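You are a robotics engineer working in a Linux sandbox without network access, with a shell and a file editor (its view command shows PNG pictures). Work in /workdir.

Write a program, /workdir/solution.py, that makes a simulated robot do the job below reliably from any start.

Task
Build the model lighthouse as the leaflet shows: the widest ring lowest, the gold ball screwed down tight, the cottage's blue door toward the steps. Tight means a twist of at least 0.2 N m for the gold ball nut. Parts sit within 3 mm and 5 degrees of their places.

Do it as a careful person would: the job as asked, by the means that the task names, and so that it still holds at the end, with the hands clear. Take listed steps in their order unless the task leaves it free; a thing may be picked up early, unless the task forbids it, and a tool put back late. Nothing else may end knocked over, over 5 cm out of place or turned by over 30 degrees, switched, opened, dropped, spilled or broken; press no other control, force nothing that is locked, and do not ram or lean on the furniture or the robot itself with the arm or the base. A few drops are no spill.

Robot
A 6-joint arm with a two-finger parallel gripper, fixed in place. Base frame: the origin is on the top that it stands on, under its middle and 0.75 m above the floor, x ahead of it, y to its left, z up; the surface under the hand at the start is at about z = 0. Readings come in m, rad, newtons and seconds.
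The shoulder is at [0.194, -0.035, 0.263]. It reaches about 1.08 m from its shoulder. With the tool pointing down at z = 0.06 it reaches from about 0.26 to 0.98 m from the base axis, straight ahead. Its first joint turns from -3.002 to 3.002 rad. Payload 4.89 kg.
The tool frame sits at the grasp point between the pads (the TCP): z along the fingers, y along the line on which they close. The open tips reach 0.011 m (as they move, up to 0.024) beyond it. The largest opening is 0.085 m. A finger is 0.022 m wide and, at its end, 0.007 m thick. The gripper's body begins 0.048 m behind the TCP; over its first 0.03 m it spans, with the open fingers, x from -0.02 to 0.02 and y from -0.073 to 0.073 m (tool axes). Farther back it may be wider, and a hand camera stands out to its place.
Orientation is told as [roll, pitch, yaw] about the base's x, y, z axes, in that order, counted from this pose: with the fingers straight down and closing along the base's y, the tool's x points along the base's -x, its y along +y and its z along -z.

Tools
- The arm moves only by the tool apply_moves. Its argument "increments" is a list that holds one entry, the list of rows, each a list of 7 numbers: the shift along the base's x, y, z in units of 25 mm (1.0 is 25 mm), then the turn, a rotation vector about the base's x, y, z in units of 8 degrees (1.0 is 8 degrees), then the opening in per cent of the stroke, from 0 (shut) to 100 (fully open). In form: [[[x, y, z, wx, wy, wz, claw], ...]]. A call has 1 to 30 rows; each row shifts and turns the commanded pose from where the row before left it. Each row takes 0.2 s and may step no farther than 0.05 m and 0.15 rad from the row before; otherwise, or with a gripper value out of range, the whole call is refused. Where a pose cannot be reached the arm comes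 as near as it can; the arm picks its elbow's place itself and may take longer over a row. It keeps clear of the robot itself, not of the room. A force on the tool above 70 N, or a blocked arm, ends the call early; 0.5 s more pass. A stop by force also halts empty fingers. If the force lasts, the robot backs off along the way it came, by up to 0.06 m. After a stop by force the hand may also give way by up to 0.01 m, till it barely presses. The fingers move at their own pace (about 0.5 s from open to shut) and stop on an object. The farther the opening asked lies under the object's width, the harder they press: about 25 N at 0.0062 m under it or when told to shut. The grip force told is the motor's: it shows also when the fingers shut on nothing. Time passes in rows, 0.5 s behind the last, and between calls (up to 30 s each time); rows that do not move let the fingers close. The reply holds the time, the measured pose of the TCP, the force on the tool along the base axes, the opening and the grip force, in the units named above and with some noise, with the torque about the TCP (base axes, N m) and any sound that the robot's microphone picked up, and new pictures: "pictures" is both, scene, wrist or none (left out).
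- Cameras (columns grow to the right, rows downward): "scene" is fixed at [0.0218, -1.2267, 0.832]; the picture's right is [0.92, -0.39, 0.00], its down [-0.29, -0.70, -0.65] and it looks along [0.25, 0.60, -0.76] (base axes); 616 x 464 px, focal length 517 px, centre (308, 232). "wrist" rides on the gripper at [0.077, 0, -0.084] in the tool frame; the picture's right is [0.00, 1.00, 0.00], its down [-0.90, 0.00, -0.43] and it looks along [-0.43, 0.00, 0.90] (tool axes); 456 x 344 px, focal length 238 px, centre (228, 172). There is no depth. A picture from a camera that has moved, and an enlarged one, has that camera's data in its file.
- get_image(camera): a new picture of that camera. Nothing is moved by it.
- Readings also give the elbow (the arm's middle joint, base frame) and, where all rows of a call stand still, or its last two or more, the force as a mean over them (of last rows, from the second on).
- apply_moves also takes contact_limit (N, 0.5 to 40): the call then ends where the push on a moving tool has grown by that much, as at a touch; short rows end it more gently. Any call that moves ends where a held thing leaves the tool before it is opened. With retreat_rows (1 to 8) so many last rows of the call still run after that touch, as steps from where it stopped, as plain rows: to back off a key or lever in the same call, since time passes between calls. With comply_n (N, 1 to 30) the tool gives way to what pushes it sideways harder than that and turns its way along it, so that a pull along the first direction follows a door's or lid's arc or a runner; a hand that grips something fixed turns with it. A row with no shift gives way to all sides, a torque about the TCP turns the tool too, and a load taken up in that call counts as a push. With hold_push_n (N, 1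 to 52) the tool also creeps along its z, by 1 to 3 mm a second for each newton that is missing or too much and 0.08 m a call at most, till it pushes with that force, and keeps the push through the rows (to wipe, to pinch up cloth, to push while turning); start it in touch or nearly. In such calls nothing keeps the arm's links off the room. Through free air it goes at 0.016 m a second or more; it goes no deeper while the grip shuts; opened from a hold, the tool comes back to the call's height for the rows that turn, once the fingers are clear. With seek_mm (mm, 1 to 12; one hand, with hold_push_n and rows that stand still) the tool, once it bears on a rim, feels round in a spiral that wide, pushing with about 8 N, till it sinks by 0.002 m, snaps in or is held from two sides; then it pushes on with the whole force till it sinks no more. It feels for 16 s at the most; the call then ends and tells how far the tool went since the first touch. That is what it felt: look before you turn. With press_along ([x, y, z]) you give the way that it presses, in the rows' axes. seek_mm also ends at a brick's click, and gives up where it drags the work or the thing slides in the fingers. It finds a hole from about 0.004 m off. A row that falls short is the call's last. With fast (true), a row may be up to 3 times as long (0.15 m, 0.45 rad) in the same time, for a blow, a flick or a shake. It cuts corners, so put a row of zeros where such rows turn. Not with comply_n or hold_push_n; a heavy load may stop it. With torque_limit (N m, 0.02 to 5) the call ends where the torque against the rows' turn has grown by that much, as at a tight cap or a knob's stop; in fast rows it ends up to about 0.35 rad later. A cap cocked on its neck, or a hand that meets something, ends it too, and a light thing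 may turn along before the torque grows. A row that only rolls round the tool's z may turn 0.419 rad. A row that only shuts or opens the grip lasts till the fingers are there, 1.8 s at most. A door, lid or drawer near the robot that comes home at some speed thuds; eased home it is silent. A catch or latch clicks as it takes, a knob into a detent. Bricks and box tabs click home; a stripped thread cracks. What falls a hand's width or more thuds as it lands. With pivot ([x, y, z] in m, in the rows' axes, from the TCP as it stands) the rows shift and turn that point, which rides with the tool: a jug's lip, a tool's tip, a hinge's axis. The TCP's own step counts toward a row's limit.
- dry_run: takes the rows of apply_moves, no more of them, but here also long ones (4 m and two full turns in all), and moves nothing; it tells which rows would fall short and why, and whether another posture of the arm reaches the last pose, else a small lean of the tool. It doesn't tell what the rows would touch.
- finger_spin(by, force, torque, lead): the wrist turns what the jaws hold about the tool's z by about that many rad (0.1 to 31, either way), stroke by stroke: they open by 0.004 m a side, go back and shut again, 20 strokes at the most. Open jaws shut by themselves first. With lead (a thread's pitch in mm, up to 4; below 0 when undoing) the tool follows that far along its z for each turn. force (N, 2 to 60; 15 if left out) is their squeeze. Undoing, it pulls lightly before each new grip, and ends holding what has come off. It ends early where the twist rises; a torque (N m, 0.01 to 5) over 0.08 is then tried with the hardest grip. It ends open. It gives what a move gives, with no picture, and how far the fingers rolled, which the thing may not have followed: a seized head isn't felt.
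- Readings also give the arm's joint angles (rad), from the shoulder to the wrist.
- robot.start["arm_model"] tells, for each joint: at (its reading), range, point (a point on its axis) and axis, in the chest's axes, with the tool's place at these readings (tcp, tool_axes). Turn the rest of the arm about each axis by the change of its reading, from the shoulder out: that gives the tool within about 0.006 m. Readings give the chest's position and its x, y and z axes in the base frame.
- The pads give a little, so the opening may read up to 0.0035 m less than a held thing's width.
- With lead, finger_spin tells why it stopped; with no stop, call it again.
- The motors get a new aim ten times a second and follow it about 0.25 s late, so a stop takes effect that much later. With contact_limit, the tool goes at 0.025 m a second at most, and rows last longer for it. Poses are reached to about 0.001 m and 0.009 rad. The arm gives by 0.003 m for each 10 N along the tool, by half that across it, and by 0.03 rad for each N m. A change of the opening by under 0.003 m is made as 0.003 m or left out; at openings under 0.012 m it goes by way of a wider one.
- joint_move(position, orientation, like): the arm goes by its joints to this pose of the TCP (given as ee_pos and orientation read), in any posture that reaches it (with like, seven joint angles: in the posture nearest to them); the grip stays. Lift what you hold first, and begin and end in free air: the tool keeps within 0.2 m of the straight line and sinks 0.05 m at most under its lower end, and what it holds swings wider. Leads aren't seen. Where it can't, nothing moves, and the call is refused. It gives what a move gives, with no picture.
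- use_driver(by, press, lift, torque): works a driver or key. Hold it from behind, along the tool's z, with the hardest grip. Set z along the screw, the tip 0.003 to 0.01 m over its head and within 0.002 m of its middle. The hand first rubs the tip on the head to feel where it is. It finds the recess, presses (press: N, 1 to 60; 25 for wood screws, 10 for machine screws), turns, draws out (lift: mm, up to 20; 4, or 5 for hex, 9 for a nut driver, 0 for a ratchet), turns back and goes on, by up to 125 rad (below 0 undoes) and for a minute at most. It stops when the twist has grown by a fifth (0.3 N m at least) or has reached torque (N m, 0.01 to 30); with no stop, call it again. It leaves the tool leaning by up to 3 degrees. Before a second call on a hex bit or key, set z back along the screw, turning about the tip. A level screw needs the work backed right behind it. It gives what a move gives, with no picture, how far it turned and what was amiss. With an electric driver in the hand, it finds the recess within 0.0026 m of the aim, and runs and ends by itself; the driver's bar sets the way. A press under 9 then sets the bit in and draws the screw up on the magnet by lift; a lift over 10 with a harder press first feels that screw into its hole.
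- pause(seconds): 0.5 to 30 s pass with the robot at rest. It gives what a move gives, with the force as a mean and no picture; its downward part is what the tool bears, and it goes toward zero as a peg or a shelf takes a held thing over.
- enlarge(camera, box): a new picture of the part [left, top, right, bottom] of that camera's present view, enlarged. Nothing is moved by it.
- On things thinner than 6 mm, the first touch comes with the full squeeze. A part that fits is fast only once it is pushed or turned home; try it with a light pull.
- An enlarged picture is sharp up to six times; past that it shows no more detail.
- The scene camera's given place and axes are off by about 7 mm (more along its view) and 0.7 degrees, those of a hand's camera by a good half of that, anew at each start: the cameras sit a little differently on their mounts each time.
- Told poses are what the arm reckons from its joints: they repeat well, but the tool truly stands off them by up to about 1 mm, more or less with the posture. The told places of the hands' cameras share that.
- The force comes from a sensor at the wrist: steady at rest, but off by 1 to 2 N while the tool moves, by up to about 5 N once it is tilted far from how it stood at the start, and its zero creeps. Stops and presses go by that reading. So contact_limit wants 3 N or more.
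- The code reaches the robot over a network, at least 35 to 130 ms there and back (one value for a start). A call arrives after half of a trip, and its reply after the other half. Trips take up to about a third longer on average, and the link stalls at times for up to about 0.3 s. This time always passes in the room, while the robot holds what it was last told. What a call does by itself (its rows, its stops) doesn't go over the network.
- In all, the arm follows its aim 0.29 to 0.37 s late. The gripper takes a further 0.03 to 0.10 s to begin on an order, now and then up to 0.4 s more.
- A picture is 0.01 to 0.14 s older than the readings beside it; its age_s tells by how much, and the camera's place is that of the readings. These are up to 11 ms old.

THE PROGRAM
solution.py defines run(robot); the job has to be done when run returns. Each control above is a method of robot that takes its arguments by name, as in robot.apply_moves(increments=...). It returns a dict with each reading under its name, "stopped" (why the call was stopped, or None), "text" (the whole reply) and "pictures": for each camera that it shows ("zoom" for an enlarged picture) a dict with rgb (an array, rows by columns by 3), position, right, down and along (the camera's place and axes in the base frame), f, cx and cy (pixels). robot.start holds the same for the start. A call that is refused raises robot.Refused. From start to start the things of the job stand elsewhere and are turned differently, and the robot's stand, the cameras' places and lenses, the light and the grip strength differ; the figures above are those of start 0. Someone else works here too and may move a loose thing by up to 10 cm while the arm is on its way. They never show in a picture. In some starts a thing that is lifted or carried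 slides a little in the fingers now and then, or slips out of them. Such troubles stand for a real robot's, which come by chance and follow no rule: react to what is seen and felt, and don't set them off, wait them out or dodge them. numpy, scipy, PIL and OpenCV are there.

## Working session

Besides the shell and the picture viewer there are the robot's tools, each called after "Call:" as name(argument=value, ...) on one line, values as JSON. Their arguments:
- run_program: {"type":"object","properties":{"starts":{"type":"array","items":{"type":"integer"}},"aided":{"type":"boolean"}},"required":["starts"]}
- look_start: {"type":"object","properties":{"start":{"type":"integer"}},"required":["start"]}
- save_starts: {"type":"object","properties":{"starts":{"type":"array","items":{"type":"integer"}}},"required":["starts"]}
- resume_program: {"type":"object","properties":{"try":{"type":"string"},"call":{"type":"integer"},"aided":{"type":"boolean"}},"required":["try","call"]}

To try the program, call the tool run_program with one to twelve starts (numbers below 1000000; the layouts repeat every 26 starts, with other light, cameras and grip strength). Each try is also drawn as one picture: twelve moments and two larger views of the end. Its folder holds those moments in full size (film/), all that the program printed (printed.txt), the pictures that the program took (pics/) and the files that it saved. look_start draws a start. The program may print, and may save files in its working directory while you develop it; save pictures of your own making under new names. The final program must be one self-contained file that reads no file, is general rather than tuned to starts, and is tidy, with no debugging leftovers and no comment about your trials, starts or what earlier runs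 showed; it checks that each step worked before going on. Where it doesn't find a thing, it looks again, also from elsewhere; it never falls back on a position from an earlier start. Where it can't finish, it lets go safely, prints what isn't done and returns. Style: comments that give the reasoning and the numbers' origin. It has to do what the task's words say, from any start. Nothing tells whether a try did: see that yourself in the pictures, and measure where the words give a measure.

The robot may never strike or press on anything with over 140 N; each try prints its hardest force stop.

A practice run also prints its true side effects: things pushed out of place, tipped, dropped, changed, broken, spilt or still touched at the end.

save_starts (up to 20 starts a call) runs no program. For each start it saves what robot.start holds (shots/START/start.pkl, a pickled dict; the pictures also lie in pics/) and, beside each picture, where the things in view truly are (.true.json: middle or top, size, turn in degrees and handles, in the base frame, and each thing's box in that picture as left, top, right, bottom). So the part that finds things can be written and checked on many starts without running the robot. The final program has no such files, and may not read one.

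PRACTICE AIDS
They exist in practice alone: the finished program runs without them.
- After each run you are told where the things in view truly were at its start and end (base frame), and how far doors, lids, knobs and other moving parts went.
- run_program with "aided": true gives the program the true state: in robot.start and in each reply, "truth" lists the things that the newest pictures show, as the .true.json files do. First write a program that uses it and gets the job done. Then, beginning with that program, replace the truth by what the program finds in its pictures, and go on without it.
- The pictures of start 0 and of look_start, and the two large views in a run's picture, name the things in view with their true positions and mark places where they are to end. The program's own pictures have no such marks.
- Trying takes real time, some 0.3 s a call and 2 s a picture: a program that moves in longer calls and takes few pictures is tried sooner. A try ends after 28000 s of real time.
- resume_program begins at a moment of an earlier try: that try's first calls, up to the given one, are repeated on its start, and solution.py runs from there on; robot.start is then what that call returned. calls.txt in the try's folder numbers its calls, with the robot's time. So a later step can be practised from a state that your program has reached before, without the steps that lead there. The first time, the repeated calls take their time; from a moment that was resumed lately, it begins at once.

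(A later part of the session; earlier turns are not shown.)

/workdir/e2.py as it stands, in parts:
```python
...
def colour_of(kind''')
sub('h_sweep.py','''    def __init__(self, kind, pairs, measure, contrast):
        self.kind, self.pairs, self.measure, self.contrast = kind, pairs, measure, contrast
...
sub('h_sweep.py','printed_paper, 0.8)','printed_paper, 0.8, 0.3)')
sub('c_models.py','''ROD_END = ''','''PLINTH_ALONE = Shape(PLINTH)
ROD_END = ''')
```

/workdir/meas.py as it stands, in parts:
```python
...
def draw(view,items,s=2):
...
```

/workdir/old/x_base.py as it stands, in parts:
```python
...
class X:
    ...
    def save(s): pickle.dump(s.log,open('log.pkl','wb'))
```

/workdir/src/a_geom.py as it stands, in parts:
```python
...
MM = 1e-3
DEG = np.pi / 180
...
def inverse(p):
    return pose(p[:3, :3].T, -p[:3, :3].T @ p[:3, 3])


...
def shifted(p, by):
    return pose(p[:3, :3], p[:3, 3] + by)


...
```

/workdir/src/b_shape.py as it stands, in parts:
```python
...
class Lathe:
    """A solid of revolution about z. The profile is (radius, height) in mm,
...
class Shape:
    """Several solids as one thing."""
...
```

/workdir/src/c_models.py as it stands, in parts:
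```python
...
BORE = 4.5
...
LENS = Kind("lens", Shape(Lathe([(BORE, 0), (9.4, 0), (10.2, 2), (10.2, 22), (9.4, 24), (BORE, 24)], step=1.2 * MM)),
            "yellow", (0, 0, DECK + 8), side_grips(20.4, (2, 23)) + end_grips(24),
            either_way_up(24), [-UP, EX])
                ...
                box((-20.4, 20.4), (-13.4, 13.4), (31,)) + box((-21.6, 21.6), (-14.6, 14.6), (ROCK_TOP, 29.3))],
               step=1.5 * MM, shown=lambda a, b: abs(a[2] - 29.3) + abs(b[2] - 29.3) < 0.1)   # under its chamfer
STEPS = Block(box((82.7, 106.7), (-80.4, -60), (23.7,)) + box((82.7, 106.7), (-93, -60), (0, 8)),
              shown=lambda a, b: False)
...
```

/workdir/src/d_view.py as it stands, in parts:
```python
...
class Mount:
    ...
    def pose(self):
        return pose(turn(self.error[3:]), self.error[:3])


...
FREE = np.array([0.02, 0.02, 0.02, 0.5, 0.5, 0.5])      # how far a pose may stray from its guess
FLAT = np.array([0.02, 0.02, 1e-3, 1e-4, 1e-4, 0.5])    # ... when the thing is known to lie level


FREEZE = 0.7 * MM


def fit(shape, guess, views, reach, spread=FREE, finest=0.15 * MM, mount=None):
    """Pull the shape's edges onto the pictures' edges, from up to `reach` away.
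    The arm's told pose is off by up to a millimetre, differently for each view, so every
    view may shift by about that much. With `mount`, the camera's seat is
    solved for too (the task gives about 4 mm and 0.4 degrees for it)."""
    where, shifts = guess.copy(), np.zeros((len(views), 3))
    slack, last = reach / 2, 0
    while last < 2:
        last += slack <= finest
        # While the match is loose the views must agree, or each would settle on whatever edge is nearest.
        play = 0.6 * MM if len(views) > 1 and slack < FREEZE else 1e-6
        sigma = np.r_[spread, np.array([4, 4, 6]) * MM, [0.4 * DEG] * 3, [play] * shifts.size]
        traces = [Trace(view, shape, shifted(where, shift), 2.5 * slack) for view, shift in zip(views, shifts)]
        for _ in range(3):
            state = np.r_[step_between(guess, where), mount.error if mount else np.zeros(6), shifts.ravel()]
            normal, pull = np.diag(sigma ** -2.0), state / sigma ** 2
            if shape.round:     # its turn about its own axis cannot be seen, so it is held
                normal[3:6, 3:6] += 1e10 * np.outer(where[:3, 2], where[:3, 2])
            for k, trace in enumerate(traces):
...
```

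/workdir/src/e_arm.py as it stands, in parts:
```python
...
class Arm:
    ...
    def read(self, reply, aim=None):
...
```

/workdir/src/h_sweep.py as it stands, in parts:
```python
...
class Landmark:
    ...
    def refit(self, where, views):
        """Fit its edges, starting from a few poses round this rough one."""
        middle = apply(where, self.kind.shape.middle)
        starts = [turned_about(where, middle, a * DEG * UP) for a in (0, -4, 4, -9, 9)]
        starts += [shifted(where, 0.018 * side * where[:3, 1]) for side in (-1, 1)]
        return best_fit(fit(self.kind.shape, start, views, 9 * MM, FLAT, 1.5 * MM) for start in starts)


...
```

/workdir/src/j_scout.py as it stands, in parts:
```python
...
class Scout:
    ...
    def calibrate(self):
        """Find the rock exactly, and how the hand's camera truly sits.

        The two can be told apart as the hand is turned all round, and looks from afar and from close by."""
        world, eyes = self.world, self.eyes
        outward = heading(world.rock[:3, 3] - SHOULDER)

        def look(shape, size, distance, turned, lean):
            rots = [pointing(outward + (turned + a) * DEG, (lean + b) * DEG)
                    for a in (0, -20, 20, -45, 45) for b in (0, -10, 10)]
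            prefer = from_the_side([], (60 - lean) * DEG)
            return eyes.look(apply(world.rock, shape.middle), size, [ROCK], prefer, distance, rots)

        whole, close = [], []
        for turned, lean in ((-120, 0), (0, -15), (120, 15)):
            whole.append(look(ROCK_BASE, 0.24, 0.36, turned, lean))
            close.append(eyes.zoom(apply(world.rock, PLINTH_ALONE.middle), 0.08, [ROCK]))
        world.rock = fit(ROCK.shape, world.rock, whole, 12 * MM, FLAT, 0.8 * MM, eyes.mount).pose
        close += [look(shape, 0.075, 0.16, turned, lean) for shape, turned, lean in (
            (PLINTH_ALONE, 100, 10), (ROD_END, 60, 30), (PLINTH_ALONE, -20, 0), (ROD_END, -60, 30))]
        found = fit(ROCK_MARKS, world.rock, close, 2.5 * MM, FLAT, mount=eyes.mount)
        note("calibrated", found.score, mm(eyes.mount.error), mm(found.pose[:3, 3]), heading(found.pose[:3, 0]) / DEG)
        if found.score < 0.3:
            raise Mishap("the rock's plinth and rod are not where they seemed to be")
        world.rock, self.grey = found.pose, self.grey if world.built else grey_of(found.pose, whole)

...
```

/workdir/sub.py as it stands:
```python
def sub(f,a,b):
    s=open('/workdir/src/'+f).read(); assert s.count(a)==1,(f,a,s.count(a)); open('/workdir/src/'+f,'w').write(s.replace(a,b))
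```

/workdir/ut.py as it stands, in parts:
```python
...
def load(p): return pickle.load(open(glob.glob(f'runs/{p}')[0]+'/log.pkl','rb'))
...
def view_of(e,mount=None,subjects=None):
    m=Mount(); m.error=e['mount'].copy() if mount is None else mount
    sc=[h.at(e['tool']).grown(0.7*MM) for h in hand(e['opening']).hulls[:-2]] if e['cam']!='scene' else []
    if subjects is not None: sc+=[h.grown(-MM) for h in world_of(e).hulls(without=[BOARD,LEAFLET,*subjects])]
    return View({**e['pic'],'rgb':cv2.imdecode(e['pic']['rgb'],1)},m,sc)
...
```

View /workdir/v/w1.png

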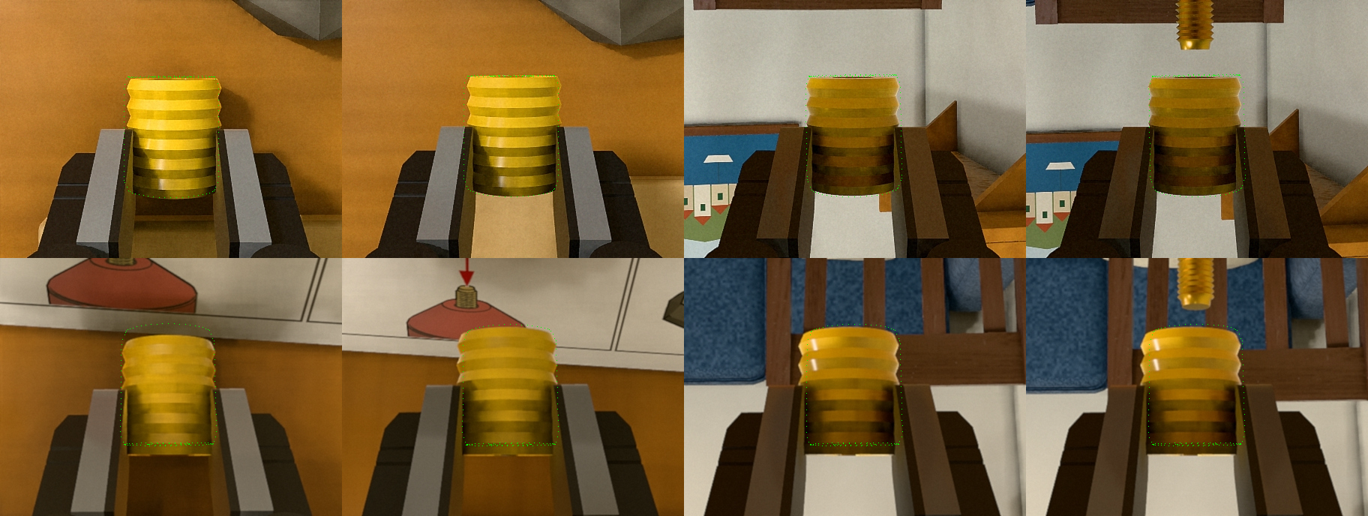

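```bash
cd /workdir && python3 - <<'E'
from sub import sub
sub('c_models.py',""",
               step=1.5 * MM, shown=lambda a, b: abs(a[2] - 29.3) + abs(b[2] - 29.3) < 0.1)   # under its chamfer""",""",
               step=1.5 * MM)""")
sub('d_view.py',"""FLAT = np.array([0.02, 0.02, 1e-3, 1e-4, 1e-4, 0.5])    # ... when the thing is known to lie level


FREEZE = 0.7 * MM
""","""FLAT = np.array([0.02, 0.02, 1e-3, 1e-4, 1e-4, 0.5])    # ... when the thing is known to lie level
ON_TABLE = FLAT * [1, 1, 0.01, 1, 1, 1]                 # ... and its height is to serve as the datum
""")
sub('d_view.py',"slack < FREEZE else","slack < 0.7 * MM else")
sub('h_sweep.py',"start, views, 9 * MM, FLAT, 1.5 * MM)","start, views, 9 * MM, ON_TABLE, 1.5 * MM)")
sub('j_scout.py',"whole, 12 * MM, FLAT, 0.8 * MM","whole, 12 * MM, ON_TABLE, 0.8 * MM")
sub('j_scout.py',"close, 2.5 * MM, FLAT, mount","close, 2.5 * MM, ON_TABLE, mount")
E
cat > w2.py <<'E'
exec(open('bl.py').read())
def lens(a,b,step=1.5*MM): return Shape(Lathe([(BORE,0)]+[(b if k%2 else a,2*k) for k in range(13)]+[(BORE,24)],step=step))
sets=[]
for p in ('018_start105','018_start107','018_start116','018_start104','017_start78','017_start79','017_start81','017_start90'):
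    try: L=load(p)
    except Exception as ex: continue
    es=[e for e in L['log'] if e['kind']=='lens' and e['zoom']]
    tk=[i for i,e in enumerate(es) if e['stack'][1]=='take']
    if not tk: continue
    ins=es[tk[0]-2:tk[0]+1]
    sets.append((p,ins[-1]['loose']['lens'],[view_of(e,subjects=[LENS]) for e in ins]))
print([s[0] for s in sets])
print('smooth',[round(fit(LENS.shape,P,vs,2*MM).score,2) for _,P,vs in sets])
for a,b in ((9.0,10.5),(9.3,10.2),(9.3,10.5),(9.6,10.5),(9.3,10.8),(9.6,10.8)):
    S=lens(a,b); print(a,b,[round(fit(S,P,vs,2*MM).score,2) for _,P,vs in sets],flush=True)
S=lens(9.3,10.5); ims=[]
for _,P,vs in sets[:4]:
    f=fit(S,P,vs,2*MM); ims.append(np.vstack([draw(v,S,shifted(f.pose,s))[60:290,110:340] for v,s in zip(vs[:2],f.shifts)]))
Image.fromarray(np.hstack(ims)).resize((345*len(ims),690)).save('v/w1.png')
E
OMP_NUM_THREADS=1 timeout 500 python3 w2.py
```

```text
['018_start105', '018_start107', '018_start116']
smooth [0.81, 0.7, 0.5]
9.0 10.5 [0.54, 0.5, 0.51]
9.3 10.2 [0.64, 0.55, 0.53]
9.3 10.5 [0.51, 0.56, 0.54]
9.6 10.5 [0.54, 0.54, 0.51]
9.3 10.8 [0.46, 0.48, 0.45]
9.6 10.8 [0.48, 0.51, 0.47]
```

View /workdir/v/w1.png

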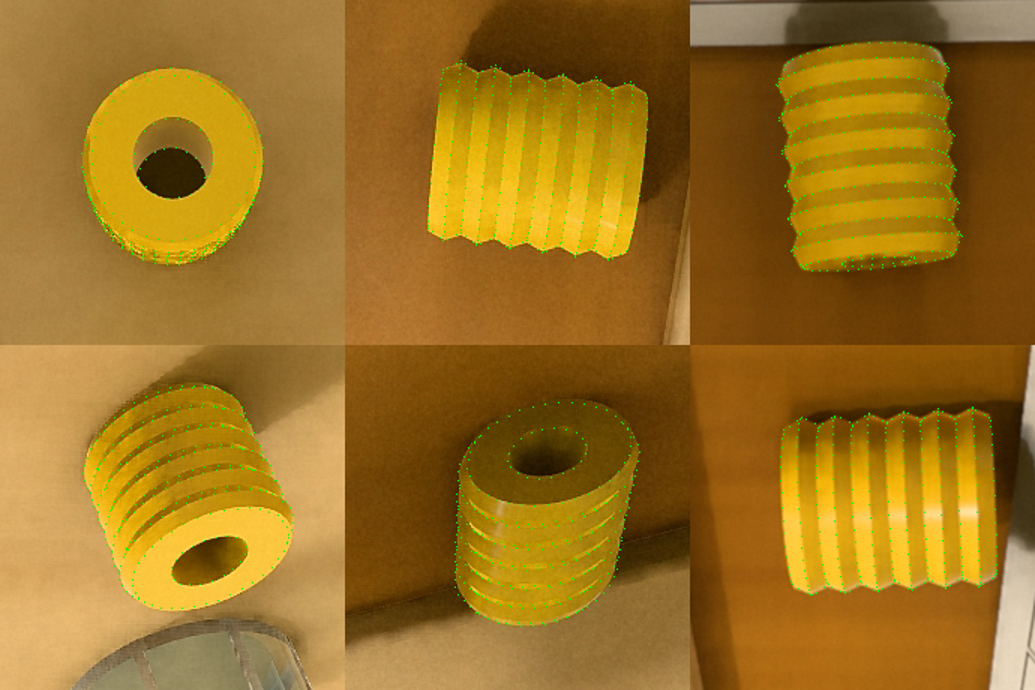

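```bash
cd /workdir && cat > w2.py <<'E'
exec(open('bl.py').read())
def lens(a,b,step=1.2*MM): return Shape(Lathe([(BORE,0)]+[(b if k%2 else a,2*k) for k in range(13)]+[(BORE,24)],crease=59*DEG,step=step))
sets=[]
for p in ('018_start105','018_start107','018_start116'):
    L=load(p)
    es=[e for e in L['log'] if e['kind']=='lens' and e['zoom']]
    tk=[i for i,e in enumerate(es) if e['stack'][1]=='take']
    ins=es[tk[0]-2:tk[0]+1]
    sets.append((p,ins[-1]['loose']['lens'],[view_of(e,subjects=[LENS]) for e in ins]))
    for e in [e for e in es if 'see' in e['stack']][:3:2]:
        sets.append((p,e['tool']@[e for e in es if 'see' in e['stack']][0]['held'][1],[view_of(e,subjects=[LENS])]))
    e=[e for e in es if 'sits' in e['stack']][:2]
    sets.append((p,e[0]['loose']['lens'],[view_of(x,subjects=[LENS]) for x in e]))
def ev(S): return [round(fit(S,P,vs,2*MM).score,2) for _,P,vs in sets]
print('smooth  ',ev(LENS.shape))
for a,b in ((9.1,10.1),(9.3,10.2),(9.2,10.2),(9.3,10.35),(9.4,10.45)):
    S=lens(a,b); print(a,b,ev(S),flush=True)
S=lens(9.3,10.3)
for name,sh in (('smooth',LENS.shape),('zig',S)):
  for _,P,vs in sets[5:7]+sets[9:11]:
    print(name,[(d,round(f.score,2),np.round((inverse(P)@f.pose)[:3,3]*1e3,1).tolist()) for d in (-4,-2,0,2,4) for f in [fit(sh,P@pose(None,[0,0,d*MM]),vs,1.5*MM,np.array([3*MM]*3+[3*DEG]*3))]])
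E
OMP_NUM_THREADS=1 timeout 500 python3 w2.py
```

```text
smooth   [0.81, 0.82, 0.76, 0.7, 0.7, 0.73, 0.66, 0.2, 0.5, 0.66, 0.62, 0.11]
9.1 10.1 [0.64, 0.7, 0.62, 0.57, 0.65, 0.76, 0.75, 0.12, 0.37, 0.57, 0.55, 0.15]
9.3 10.2 [0.67, 0.71, 0.68, 0.63, 0.72, 0.81, 0.82, 0.15, 0.48, 0.65, 0.57, 0.12]
9.2 10.2 [0.66, 0.73, 0.66, 0.59, 0.7, 0.78, 0.75, 0.15, 0.45, 0.64, 0.55, 0.16]
9.3 10.35 [0.64, 0.74, 0.63, 0.57, 0.74, 0.85, 0.81, 0.15, 0.57, 0.65, 0.58, 0.18]
9.4 10.45 [0.63, 0.72, 0.62, 0.55, 0.74, 0.82, 0.76, 0.15, 0.59, 0.66, 0.64, 0.17]
smooth [(-4, 0.42, [3.5, -0.6, -3.9]), (-2, 0.58, [-5.4, -1.4, -2.7]), (0, 0.74, [1.0, -0.3, -0.7]), (2, 0.61, [8.3, -0.8, -0.4]), (4, 0.15, [0.6, -0.3, 3.7])]
smooth [(-4, 0.25, [5.4, -0.7, -3.4]), (-2, 0.76, [2.0, -1.0, -1.1]), (0, 0.67, [0.0, -0.5, -0.6]), (2, 0.54, [9.0, -1.0, -1.3]), (4, 0.14, [5.3, -0.8, 2.4])]
smooth [(-4, 0.59, [9.3, -0.4, -2.1]), (-2, 0.82, [0.4, -0.3, -2.2]), (0, 0.62, [12.7, -0.6, 0.5]), (2, 0.43, [-0.2, 0.1, 2.3]), (4, 0.47, [6.2, 0.2, 4.8])]
smooth [(-4, 0.65, [11.6, 0.6, -1.8]), (-2, 0.91, [1.7, 0.3, -1.9]), (0, 0.62, [12.7, 0.1, 0.6]), (2, 0.31, [0.8, 0.7, 2.3]), (4, 0.37, [1.6, -0.3, 4.5])]
zig [(-4, 0.4, [3.5, -0.7, -3.9]), (-2, 0.52, [-5.4, -1.5, -2.7]), (0, 0.79, [0.8, -0.7, -0.5]), (2, 0.5, [8.8, -2.1, -0.9]), (4, 0.4, [-0.5, -0.6, 3.6])]
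zig [(-4, 0.15, [1.9, 0.3, -4.1]), (-2, 0.89, [1.9, -0.9, -1.1]), (0, 0.82, [2.1, -0.9, -0.8]), (2, 0.21, [1.2, 0.1, 0.8]), (4, 0.33, [1.4, -0.9, 3.5])]
zig [(-4, 0.93, [-0.2, -0.1, -2.3]), (-2, 0.84, [0.3, -0.4, -2.2]), (0, 0.59, [12.6, -0.6, 0.5]), (2, 0.39, [-0.2, -0.4, 2.3]), (4, 0.36, [6.0, 1.4, 4.8])]
zig [(-4, 0.73, [11.6, 0.6, -1.8]), (-2, 0.92, [1.6, 0.3, -1.9]), (0, 0.31, [6.7, 0.3, 0.4]), (2, 0.36, [2.4, 0.4, 2.4]), (4, 0.43, [1.6, -0.3, 4.5])]
```

```bash
cd /workdir && for s in runs/018_start105 runs/018_start116 runs/018_start104 runs/018_start124 runs/017*; do echo "#### $s"; awk '/^== gold/{p=1} p' $s/notes.txt | grep -v -e spot -e scan -e hold| cut -c1-130 | head -24; done; echo; cat runs/017*/notes.txt runs/018*/notes.txt | grep -A2 '^inspect' | grep -v -e '^--' -e ^door -e ^plan -e ^restage -e spot -e scan| awk '/^inspect/{if(l)print l,"REJ"; l=$0; next} /vs truth/{print l,$0; l=""}' | sed -E 's/\[[^]]*\] tilt ([0-9.]+) \[[^]]*\]/\1/; s/inspect //; s/ +vs truth//' | sort | awk '{printf "%s; ", $0}' | cut -c1-6000
```

```text
#### runs/018_start105
== gold ball nut call 537 t 1022.5
inspect gold ball nut 0.64 [4.2, -895.3, 14.2] tilt 60.0 [-1.0, -1.2, 0.6]
   vs truth [1.2, 0.7, 1.2] tilt 85
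plan gold ball nut 0.9 [166.1, -639.1, 210.8] lean 0 tip [-5.0, 0.0, 3.0] flaw 0.30 cost 1.20 open 12
  before 0.66 1.0 [-0.6, 0.1, 1.2] 0.04
  shut 25.2 26.0 30.3 [-0.4, 0.2, -4.0] [0.1, -0.2, 0.1]
  first 0.4 [-3.6, 0.5, 7.1] depth 7.8 [-1.8 -0.2 -0. ]
  sight 0.91 0.72 [0.2, 0.5, 0.3] 0.0 [0.5, 0.1, 0.1]
  down True left 6.2 [-0.1, -0.8] [1.0, -0.1, 0.8] 25.5
   #566 TRUTH moved grey model rock [0.123, -0.658, 0.112] -> [0.127, -0.656, 0.112] yaw -135.0 -132.0 tilt 0
  seek  left 3.8 [-2.3, -5.0] [-4.1, -4.8, 5.5] 25.5
  down False left -3.8 [-1.5, -6.0] [-0.4, -5.1, 5.8] 25.5
MISHAP call 569 it did not go down onto its seat
  set down [0.8, 0.1, 2.2] [-0.6, -0.3, -3.6]
inspect gold ball nut 0.66 [2.4, -895.6, 14.5] tilt 116.0 [-0.4, -0.9, 1.0]
   vs truth [0.4, 0.4, 1.5] tilt 116
restage gold ball nut 0.9 [13.1, -498.7, 12.6] lean 65 tip [6.7, 0.0, 5.9] flaw 0.57 cost 0.53 open 12
  before 0.68 1.0 [0.2, -0.5, 1.4] 0.25
  shut 25.2 26.0 26.5 [-0.2, 0.2, -2.5] [0.6, 0.3, 0.2]
  first 0.67 [1.2, 0.2, -1.5] depth -1.9 [-0.  -0.6  0. ]
  set down [-0.1, -0.1, 1.8] [0.3, -1.2, 0.9]
inspect gold ball nut 0.67 [26.3, -498.0, 14.3] tilt 84.28 [-0.8, -0.5, 0.8]
   vs truth [1.3, -0.1, 1.3] tilt 85
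restage gold ball nut 0.9 [322.2, -517.3, 0.0] lean -65 tip [-6.7, 0.0, 13.9] flaw 0.57 cost 0.49 open 12
#### runs/018_start116
== gold ball nut call 1234 t 2346.2
inspect gold ball nut 0.76 [210.6, -889.7, 20.9] tilt 2.98 [-1.1, 0.7, -2.0]
   vs truth [-0.5, 0.4, 0.9] tilt 0
plan gold ball nut 0.9 [116.2, -688.0, 212.8] lean 0 tip [0.0, 0.0, 7.0] flaw 0.22 cost 0.24 open 12
  before 0.91 0.91 [0.1, -2.0, 0.8] 0.05
  shut 25.3 26.0 38.6 [1.0, 0.7, -0.1] [-0.3, 0.1, 0.4]
  first 0.91 [1.2, -0.6, -2.0] depth -2.4 [ 1.2  2.9 -0. ]
  sight 0.79 0.76 [-0.3, -1.8, 0.8] 0.0 [0.3, 0.2, 0.2]
  down True left 0.9 [-0.2, -0.6] [1.8, 1.1, 0.0] 25.6
  spin [0.1, 1.2, 4.4] ['fingers rolled: 18.5', 'strokes: 7'] 2454.0
  spin [0.9, 1.6, 0.6] ['fingers rolled: 15.708', 'strokes: 6'] 2514.3
  spin [0.8, 0.8, -0.3] ['strokes: 4', 'stopped: the twist at the wrist rose to the torque asked for'] 2547.0
  seated 0.64 1.0 [0.7, 1.4, 0.7] 4.59
#### runs/018_start104
#### runs/018_start124
#### runs/017_start78
#### runs/017_start79
#### runs/017_start81
#### runs/017_start90

cottage 0.44 164.45 REJ; cottage 0.76 0.66 [-0.9, 0.6, 6.5] tilt 0; cottage 0.85 0.35 [-1.5, 0.4, 2.8] tilt 0; cottage 0.86 0.0 [-0.9, 0.8, 0.4] tilt 0; cottage 0.87 0.2 [-1.3, 1.3, 3.1] tilt 0; cottage 0.9 0.52 [-0.5, 1.4, 0.6] tilt 0; cottage 0.9 180.0 [-0.2, 0.8, 0.6] tilt 0; cottage 0.92 180.0 [0.9, 0.4, 0.5] tilt 0; cottage 0.93 0.0 [-0.6, 0.3, 3.3] tilt 0; cottage 0.93 0.0 [0.8, 0.7, 0.3] tilt 0; cottage roof 0.19 16.66 REJ; cottage roof 0.19 23.71 REJ; cottage roof 0.2 90.0 REJ; cottage roof 0.21 136.99 REJ; cottage roof 0.21 22.56 REJ; cottage roof 0.22 90.0 REJ; cottage roof 0.23 0.0 REJ; cottage roof 0.24 0.0 REJ; cottage roof 0.24 0.0 REJ; cottage roof 0.24 36.27 REJ; cottage roof 0.25 32.16 REJ; cottage roof 0.25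 90.0 REJ; cottage roof 0.26 0.0 REJ; cottage roof 0.27 0.0 REJ; cottage roof 0.27 0.0 REJ; cottage roof 0.28 0.0 REJ; cottage roof 0.28 12.66 REJ; cottage roof 0.28 90.0 REJ; cottage roof 0.29 6.56 REJ; cottage roof 0.29 6.71 REJ; cottage roof 0.3 6.64 REJ; cottage roof 0.32 0.0 REJ; cottage roof 0.33 0.0 REJ; cottage roof 0.33 0.0 REJ; cottage roof 0.34 0.0 REJ; cottage roof 0.34 15.04 REJ; cottage roof 0.34 8.33 REJ; cottage roof 0.34 9.48 REJ; cottage roof 0.35 14.73 REJ; cottage roof 0.36 26.46 REJ; cottage roof 0.36 27.11 REJ; cottage roof 0.36 27.39 REJ; cottage roof 0.38 28.57 REJ; cottage roof 0.39 0.0 REJ; cottage roof 0.39 6.34 REJ; cottage roof 0.56 29.12 [-1.1, 2.0, 4.8] tilt 30; cottage roof 0.58 29.76 [-1.2, 2.8, 6.0] tilt 30; cottage roof 0.58 29.97 [-0.1, 2.6, 5.8] tilt 30; cottage roof 0.6 29.94 [-0.0, 2.6, 5.6] tilt 30; cottage roof 0.62 29.7 [-1.5, 2.8, 6.0] tilt 30; cottage roof 0.85 0.0 [0.0, 0.5, 0.4] tilt 0; cottage roof 0.85 0.02 [-0.4, 1.0, 2.8] tilt 0; cottage roof 0.89 0.0 [-0.3, 1.5, 2.2] tilt 0; cottage roof 0.89 0.0 [1.5, 0.3, 0.1] tilt 0; cottage roof 0.93 0.0 [0.2, 1.2, 2.6] tilt 0; gallery 0.09 180.0 REJ; gallery 0.46 0.44 [0.8, 2.6, 1.0] tilt 0; gallery 0.53 0.0 [-0.1, -0.4, 1.8] tilt 0; gallery 0.63 0.1 [-0.7, -1.5, 2.4] tilt 0; gallery 0.71 0.0 [0.4, 0.2, 0.5] tilt 0; gallery 0.73 0.34 [-1.2, 0.6, 3.4] tilt 0; gold ball nut 0.64 60.0 [1.2, 0.7, 1.2] tilt 85; gold ball nut 0.66 116.0 [0.4, 0.4, 1.5] tilt 116; gold ball nut 0.67 84.28 [1.3, -0.1, 1.3] tilt 85; gold ball nut 0.72 0.0 [-1.0, 0.5, 0.9] tilt 0; gold ball nut 0.76 2.98 [-0.5, 0.4, 0.9] tilt 0; lantern glass 0.18 88.7 REJ; lantern glass 0.22 90.0 REJ; lantern glass 0.23 101.31 REJ; lantern glass 0.32 90.0 [297.9, 360.8, -4.8] tilt 0; lantern glass 0.55 0.28 [-1.5, 1.3, 4.0] tilt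 0; lantern glass 0.62 18.45 [-1.6, 3.1, 5.5] tilt 19; lantern glass 0.65 0.0 [1.2, 1.5, 2.4] tilt 0; lantern glass 0.65 0.38 [0.2, 1.0, 5.3] tilt 0; lantern glass 0.69 0.0 [-1.4, 0.5, 1.7] tilt 0; lens 0.21 24.07 REJ; lens 0.69 90.0 [-1.2, 1.1, 3.7] tilt 90; lens 0.71 90.0 [-2.8, 1.2, 3.8] tilt 90; lens 0.74 90.0 [0.4, 0.0, 1.7] tilt 90; lens 0.8 0.0 [0.9, 1.1, 2.9] tilt 0; lens 0.85 0.19 [0.3, 0.5, 5.1] tilt 180; middle white ring 0.76 14.25 [-0.1, -0.4, 3.4] tilt 15; middle white ring 0.76 15.9 [-0.3, 0.1, 1.4] tilt 16; middle white ring 0.79 15.14 [-0.9, -1.6, 3.0] tilt 15; middle white ring 0.8 0.0 [-0.6, -0.7, 3.3] tilt 0; middle white ring 0.8 0.0 [0.1, 1.0, 0.7] tilt 0; narrow red ring 0.8 1.23 [0.7, 0.3, 0.6] tilt 0; narrow red ring 0.81 0.0 [-1.0, -0.8, 1.7] tilt 0; narrow red ring 0.82 0.0 [-0.5, 0.7, -0.5] tilt 0; narrow red ring 0.82 0.0 [-1.1, 0.3, 2.1] tilt 0; narrow red ring 0.82 0.0 [-1.2, 0.2, 1.9] tilt 0; narrow red ring 0.83 0.0 [-0.9, 0.3, 2.0] tilt 0; narrow red ring 0.83 0.0 [-1.0, 0.2, 2.0] tilt 0; narrow red ring 0.83 0.0 [-1.1, 0.2, 1.9] tilt 0; narrow red ring 0.83 0.0 [-1.1, 0.2, 2.1] tilt 0; narrow red ring 0.85 0.0 [0.4, 0.1, 2.5] tilt 0; narrow red ring 0.85 1.0 [-1.1, -0.1, 2.1] tilt 0; narrowest white ring 0.08 15.38 REJ; narrowest white ring 0.15 89.26 REJ; narrowest white ring 0.16 92.6 REJ; narrowest white ring 0.18 95.71 REJ; narrowest white ring 0.19 17.62 REJ; narrowest white ring 0.19 95.71 REJ; narrowest white ring 0.2 93.76 REJ; narrowest white ring 0.2 95.71 REJ; narrowest white ring 0.2 95.71 REJ; narrowest white ring 0.22 27.02 REJ; narrowest white ring 0.22 95.71 REJ; narrowest white ring 0.23 84.38 REJ; narrowest white ring 0.23 91.14 REJ; narrowest white ring 0.23 95.71 REJ; narrowest white ring 0.23 97.95 REJ; narrowest white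 ring 0.24 102.47 REJ; narrowest white ring 0.24 90.85 REJ; narrowest white ring 0.25 86.05 REJ; narrowest white ring 0.25 88.93 REJ; narrowest white ring 0.26 91.75 REJ; narrowest white ring 0.27 102.26 REJ; narrowest white ring 0.27 95.71 REJ; narrowest white ring 0.28 29.94 REJ; narrowest white ring 0.28 95.71 REJ; narrowest white ring 0.3 91.64 REJ; narrowest white ring 0.31 89.33 REJ; narrowest white ring 0.31 91.27 REJ; narrowest white ring 0.31 97.79 REJ; narrowest white ring 0.32 0.0 REJ; narrowest white ring 0.32 106.5 REJ; narrowest white ring 0.32 95.71 REJ; narrowest white ring 0.36 7.5 REJ; narrowest white ring 0.38 180.0 REJ; narrowest white ring 0.53 95.71 [153.1, -513.3, -112.5] tilt 0; narrowest white ring 0.6 90.94 [158.1, -521.5, -113.8] tilt 0; narrowest white ring 0.62 90.97 [159.2, -521.0, -110.6] tilt 0; narrowest white ring 0.76 0.0 [1.0, 0.6, 0.3] tilt 0; narrowest white ring 0.78 0.0 [0.7, 0.4, 0.5] tilt 0; narrowest white ring 0.82 21.55 [1.4, -0.2, 2.8] tilt 21; narrowest white ring 0.84 0.7 [0.8, 0.6, 3.6] tilt 0; narrowest white ring 0.85 0.0 [-0.8, 0.0, 2.2] tilt 0; round roof 0.78 0.11 [0.6, 0.8, 3.1] tilt 0; round roof 0.79 0.04 [0.4, 1.3, 3.3] tilt 0; round roof 0.79 0.21 [0.9, 1.1, 3.3] tilt 0; round roof 0.8 0.1 [0.3, 0.7, 3.3] tilt 0; round roof 0.8 0.11 [0.4, 0.9, 3.2] tilt 0; round roof 0.8 0.19 [0.5, 0.8, 3.2] tilt 0; round roof 0.82 0.07 [-0.0, 1.5, 3.3] tilt 0; round roof 0.83 0.22 [0.2, 0.9, 3.1] tilt 0; round roof 0.85 0.0 [0.4, 0.4, 0.2] tilt 0; round roof 0.88 0.0 [-0.2, 2.2, 2.2] tilt 0; round roof 0.89 0.0 [0.6, 0.4, 1.5] tilt 0; wide red ring 0.73 0.0 [0.4, 1.0, 0.1] tilt 0; wide reawk: fatal: cannot open file `runs/017_start78/notes.txt' for reading: No such file or directory
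awk: fatal: cannot open file `runs/017_start79/notes.txt' for reading: No such file or directory
awk: fatal: cannot open file `runs/017_start81/notes.txt' for reading: No such file or directory
awk: fatal: cannot open file `runs/017_start90/notes.txt' for reading: No such file or directory
cat: 'runs/017*/notes.txt': No such file or directory
```

```bash
cd /workdir && awk '/^== narrowest/{p=1} p' runs/018_start104/notes.txt | grep -v -e spot -e scan | cut -c1-150 | head -30; diff -rq src src_bak2
```

```text
== narrowest white ring call 322 t 607.7
inspect narrowest white ring 0.76 [157.0, -282.4, 21.3] tilt 0.0 [-0.7, -0.4, 1.1]
   vs truth [1.0, 0.6, 0.3] tilt 0
plan narrowest white ring 0.9 [263.6, -557.9, 124.3] lean -25 tip [-0.7, 0.0, 8.5] flaw 0.22 cost 0.01 open 12
  before 0.81 0.82 [-1.2, -0.4, 1.2] 0.11
  shut 38.3 40.7 29.8 [0.1, -0.7, 1.8] [-0.2, -0.6, -0.1]
  first 0.75 [-0.0, -0.6, 0.7] depth 0.6 [0.1 0.4 0.1]
  hold 0.69 [-0.1, 0.0, 0.0] across 0.1 turned 0.45 opening 38.3
  sight 0.56 1.0 [0.1, 1.4, -3.5] 0.0 [1.2, -0.3, -0.1]
  hold 0.72 [0.9, -0.1, -1.2] across 0.1 turned 0.96 opening 38.3
  hold 0.67 [-0.0, 0.0, -0.2] across 0.1 turned 0.17 opening 38.3
  down True left 89.3 [-0.4, -0.2] [0.4, -0.6, 2.0] 38.3
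  hold 0.63 [0.3, 0.0, -0.7] across 0.2 turned 0.47 opening 38.3
  seek  left 13.6 [-0.1, -0.7] [0.0, -0.4, 1.7] 38.3
  down True left 8.5 [-0.1, -1.1] [0.2, -0.7, 2.1] 38.3
  hold 0.63 [-0.8, 0.5, 1.5] across 0.5 turned 0.71 opening 38.3
  seek it sank and bears again, or is held from two sides; the commanded pose i left 8.2 [0.1, -0.5] [0.9, -0.5, 1.7] 38.3
  down True left 8.1 [0.4, -0.9] [1.0, -0.6, 2.5] 38.3
  hold 0.63 [0.4, 0.6, -0.5] across 0.6 turned 1.34 opening 38.3
   #358 TRUTH moved grey model rock [0.221, -0.576, 0.112] -> [0.224, -0.573, 0.112] yaw -136.0 -137.0 tilt 0
  seek  left 7.3 [4.8, 1.3] [-6.8, 1.3, 9.4] 38.3
  down True left 5.6 [4.8, 0.8] [-1.7, -1.4, 1.7] 38.9
  seated 0.71 0.95 [0.7, 2.3, 7.5] 0.64
inspect narrowest white ring 0.36 [266.9, -555.0, 143.5] tilt 7.5 [-1.7, -1.1, 0.2]
inspect narrowest white ring 0.27 [527.8, -550.5, 22.7] tilt 102.26 [0.9, 0.8, 1.5]
inspect narrowest white ring 0.3 [62.2, -1062.3, 26.3] tilt 91.64 [0.6, -0.3, 0.0]
inspect narrowest white ring 0.22 [275.7, -1053.2, 19.4] tilt 27.02 [-0.2, 0.1, 0.8]
inspect narrowest white ring 0.25 [45.9, -1055.8, 25.7] tilt 88.93 [0.3, 0.6, -0.4]
MISHAP call 527 the narrowest white ring cannot be made out
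inspect narrowest white ring 0.32 [88.9, -1059.3, 27.8] tilt 95.71 [0.3, 0.3, -0.1]
Files src/c_models.py and src_bak2/c_models.py differ
Files src/d_view.py and src_bak2/d_view.py differ
Files src/h_sweep.py and src_bak2/h_sweep.py differ
Files src/j_scout.py and src_bak2/j_scout.py differ
```

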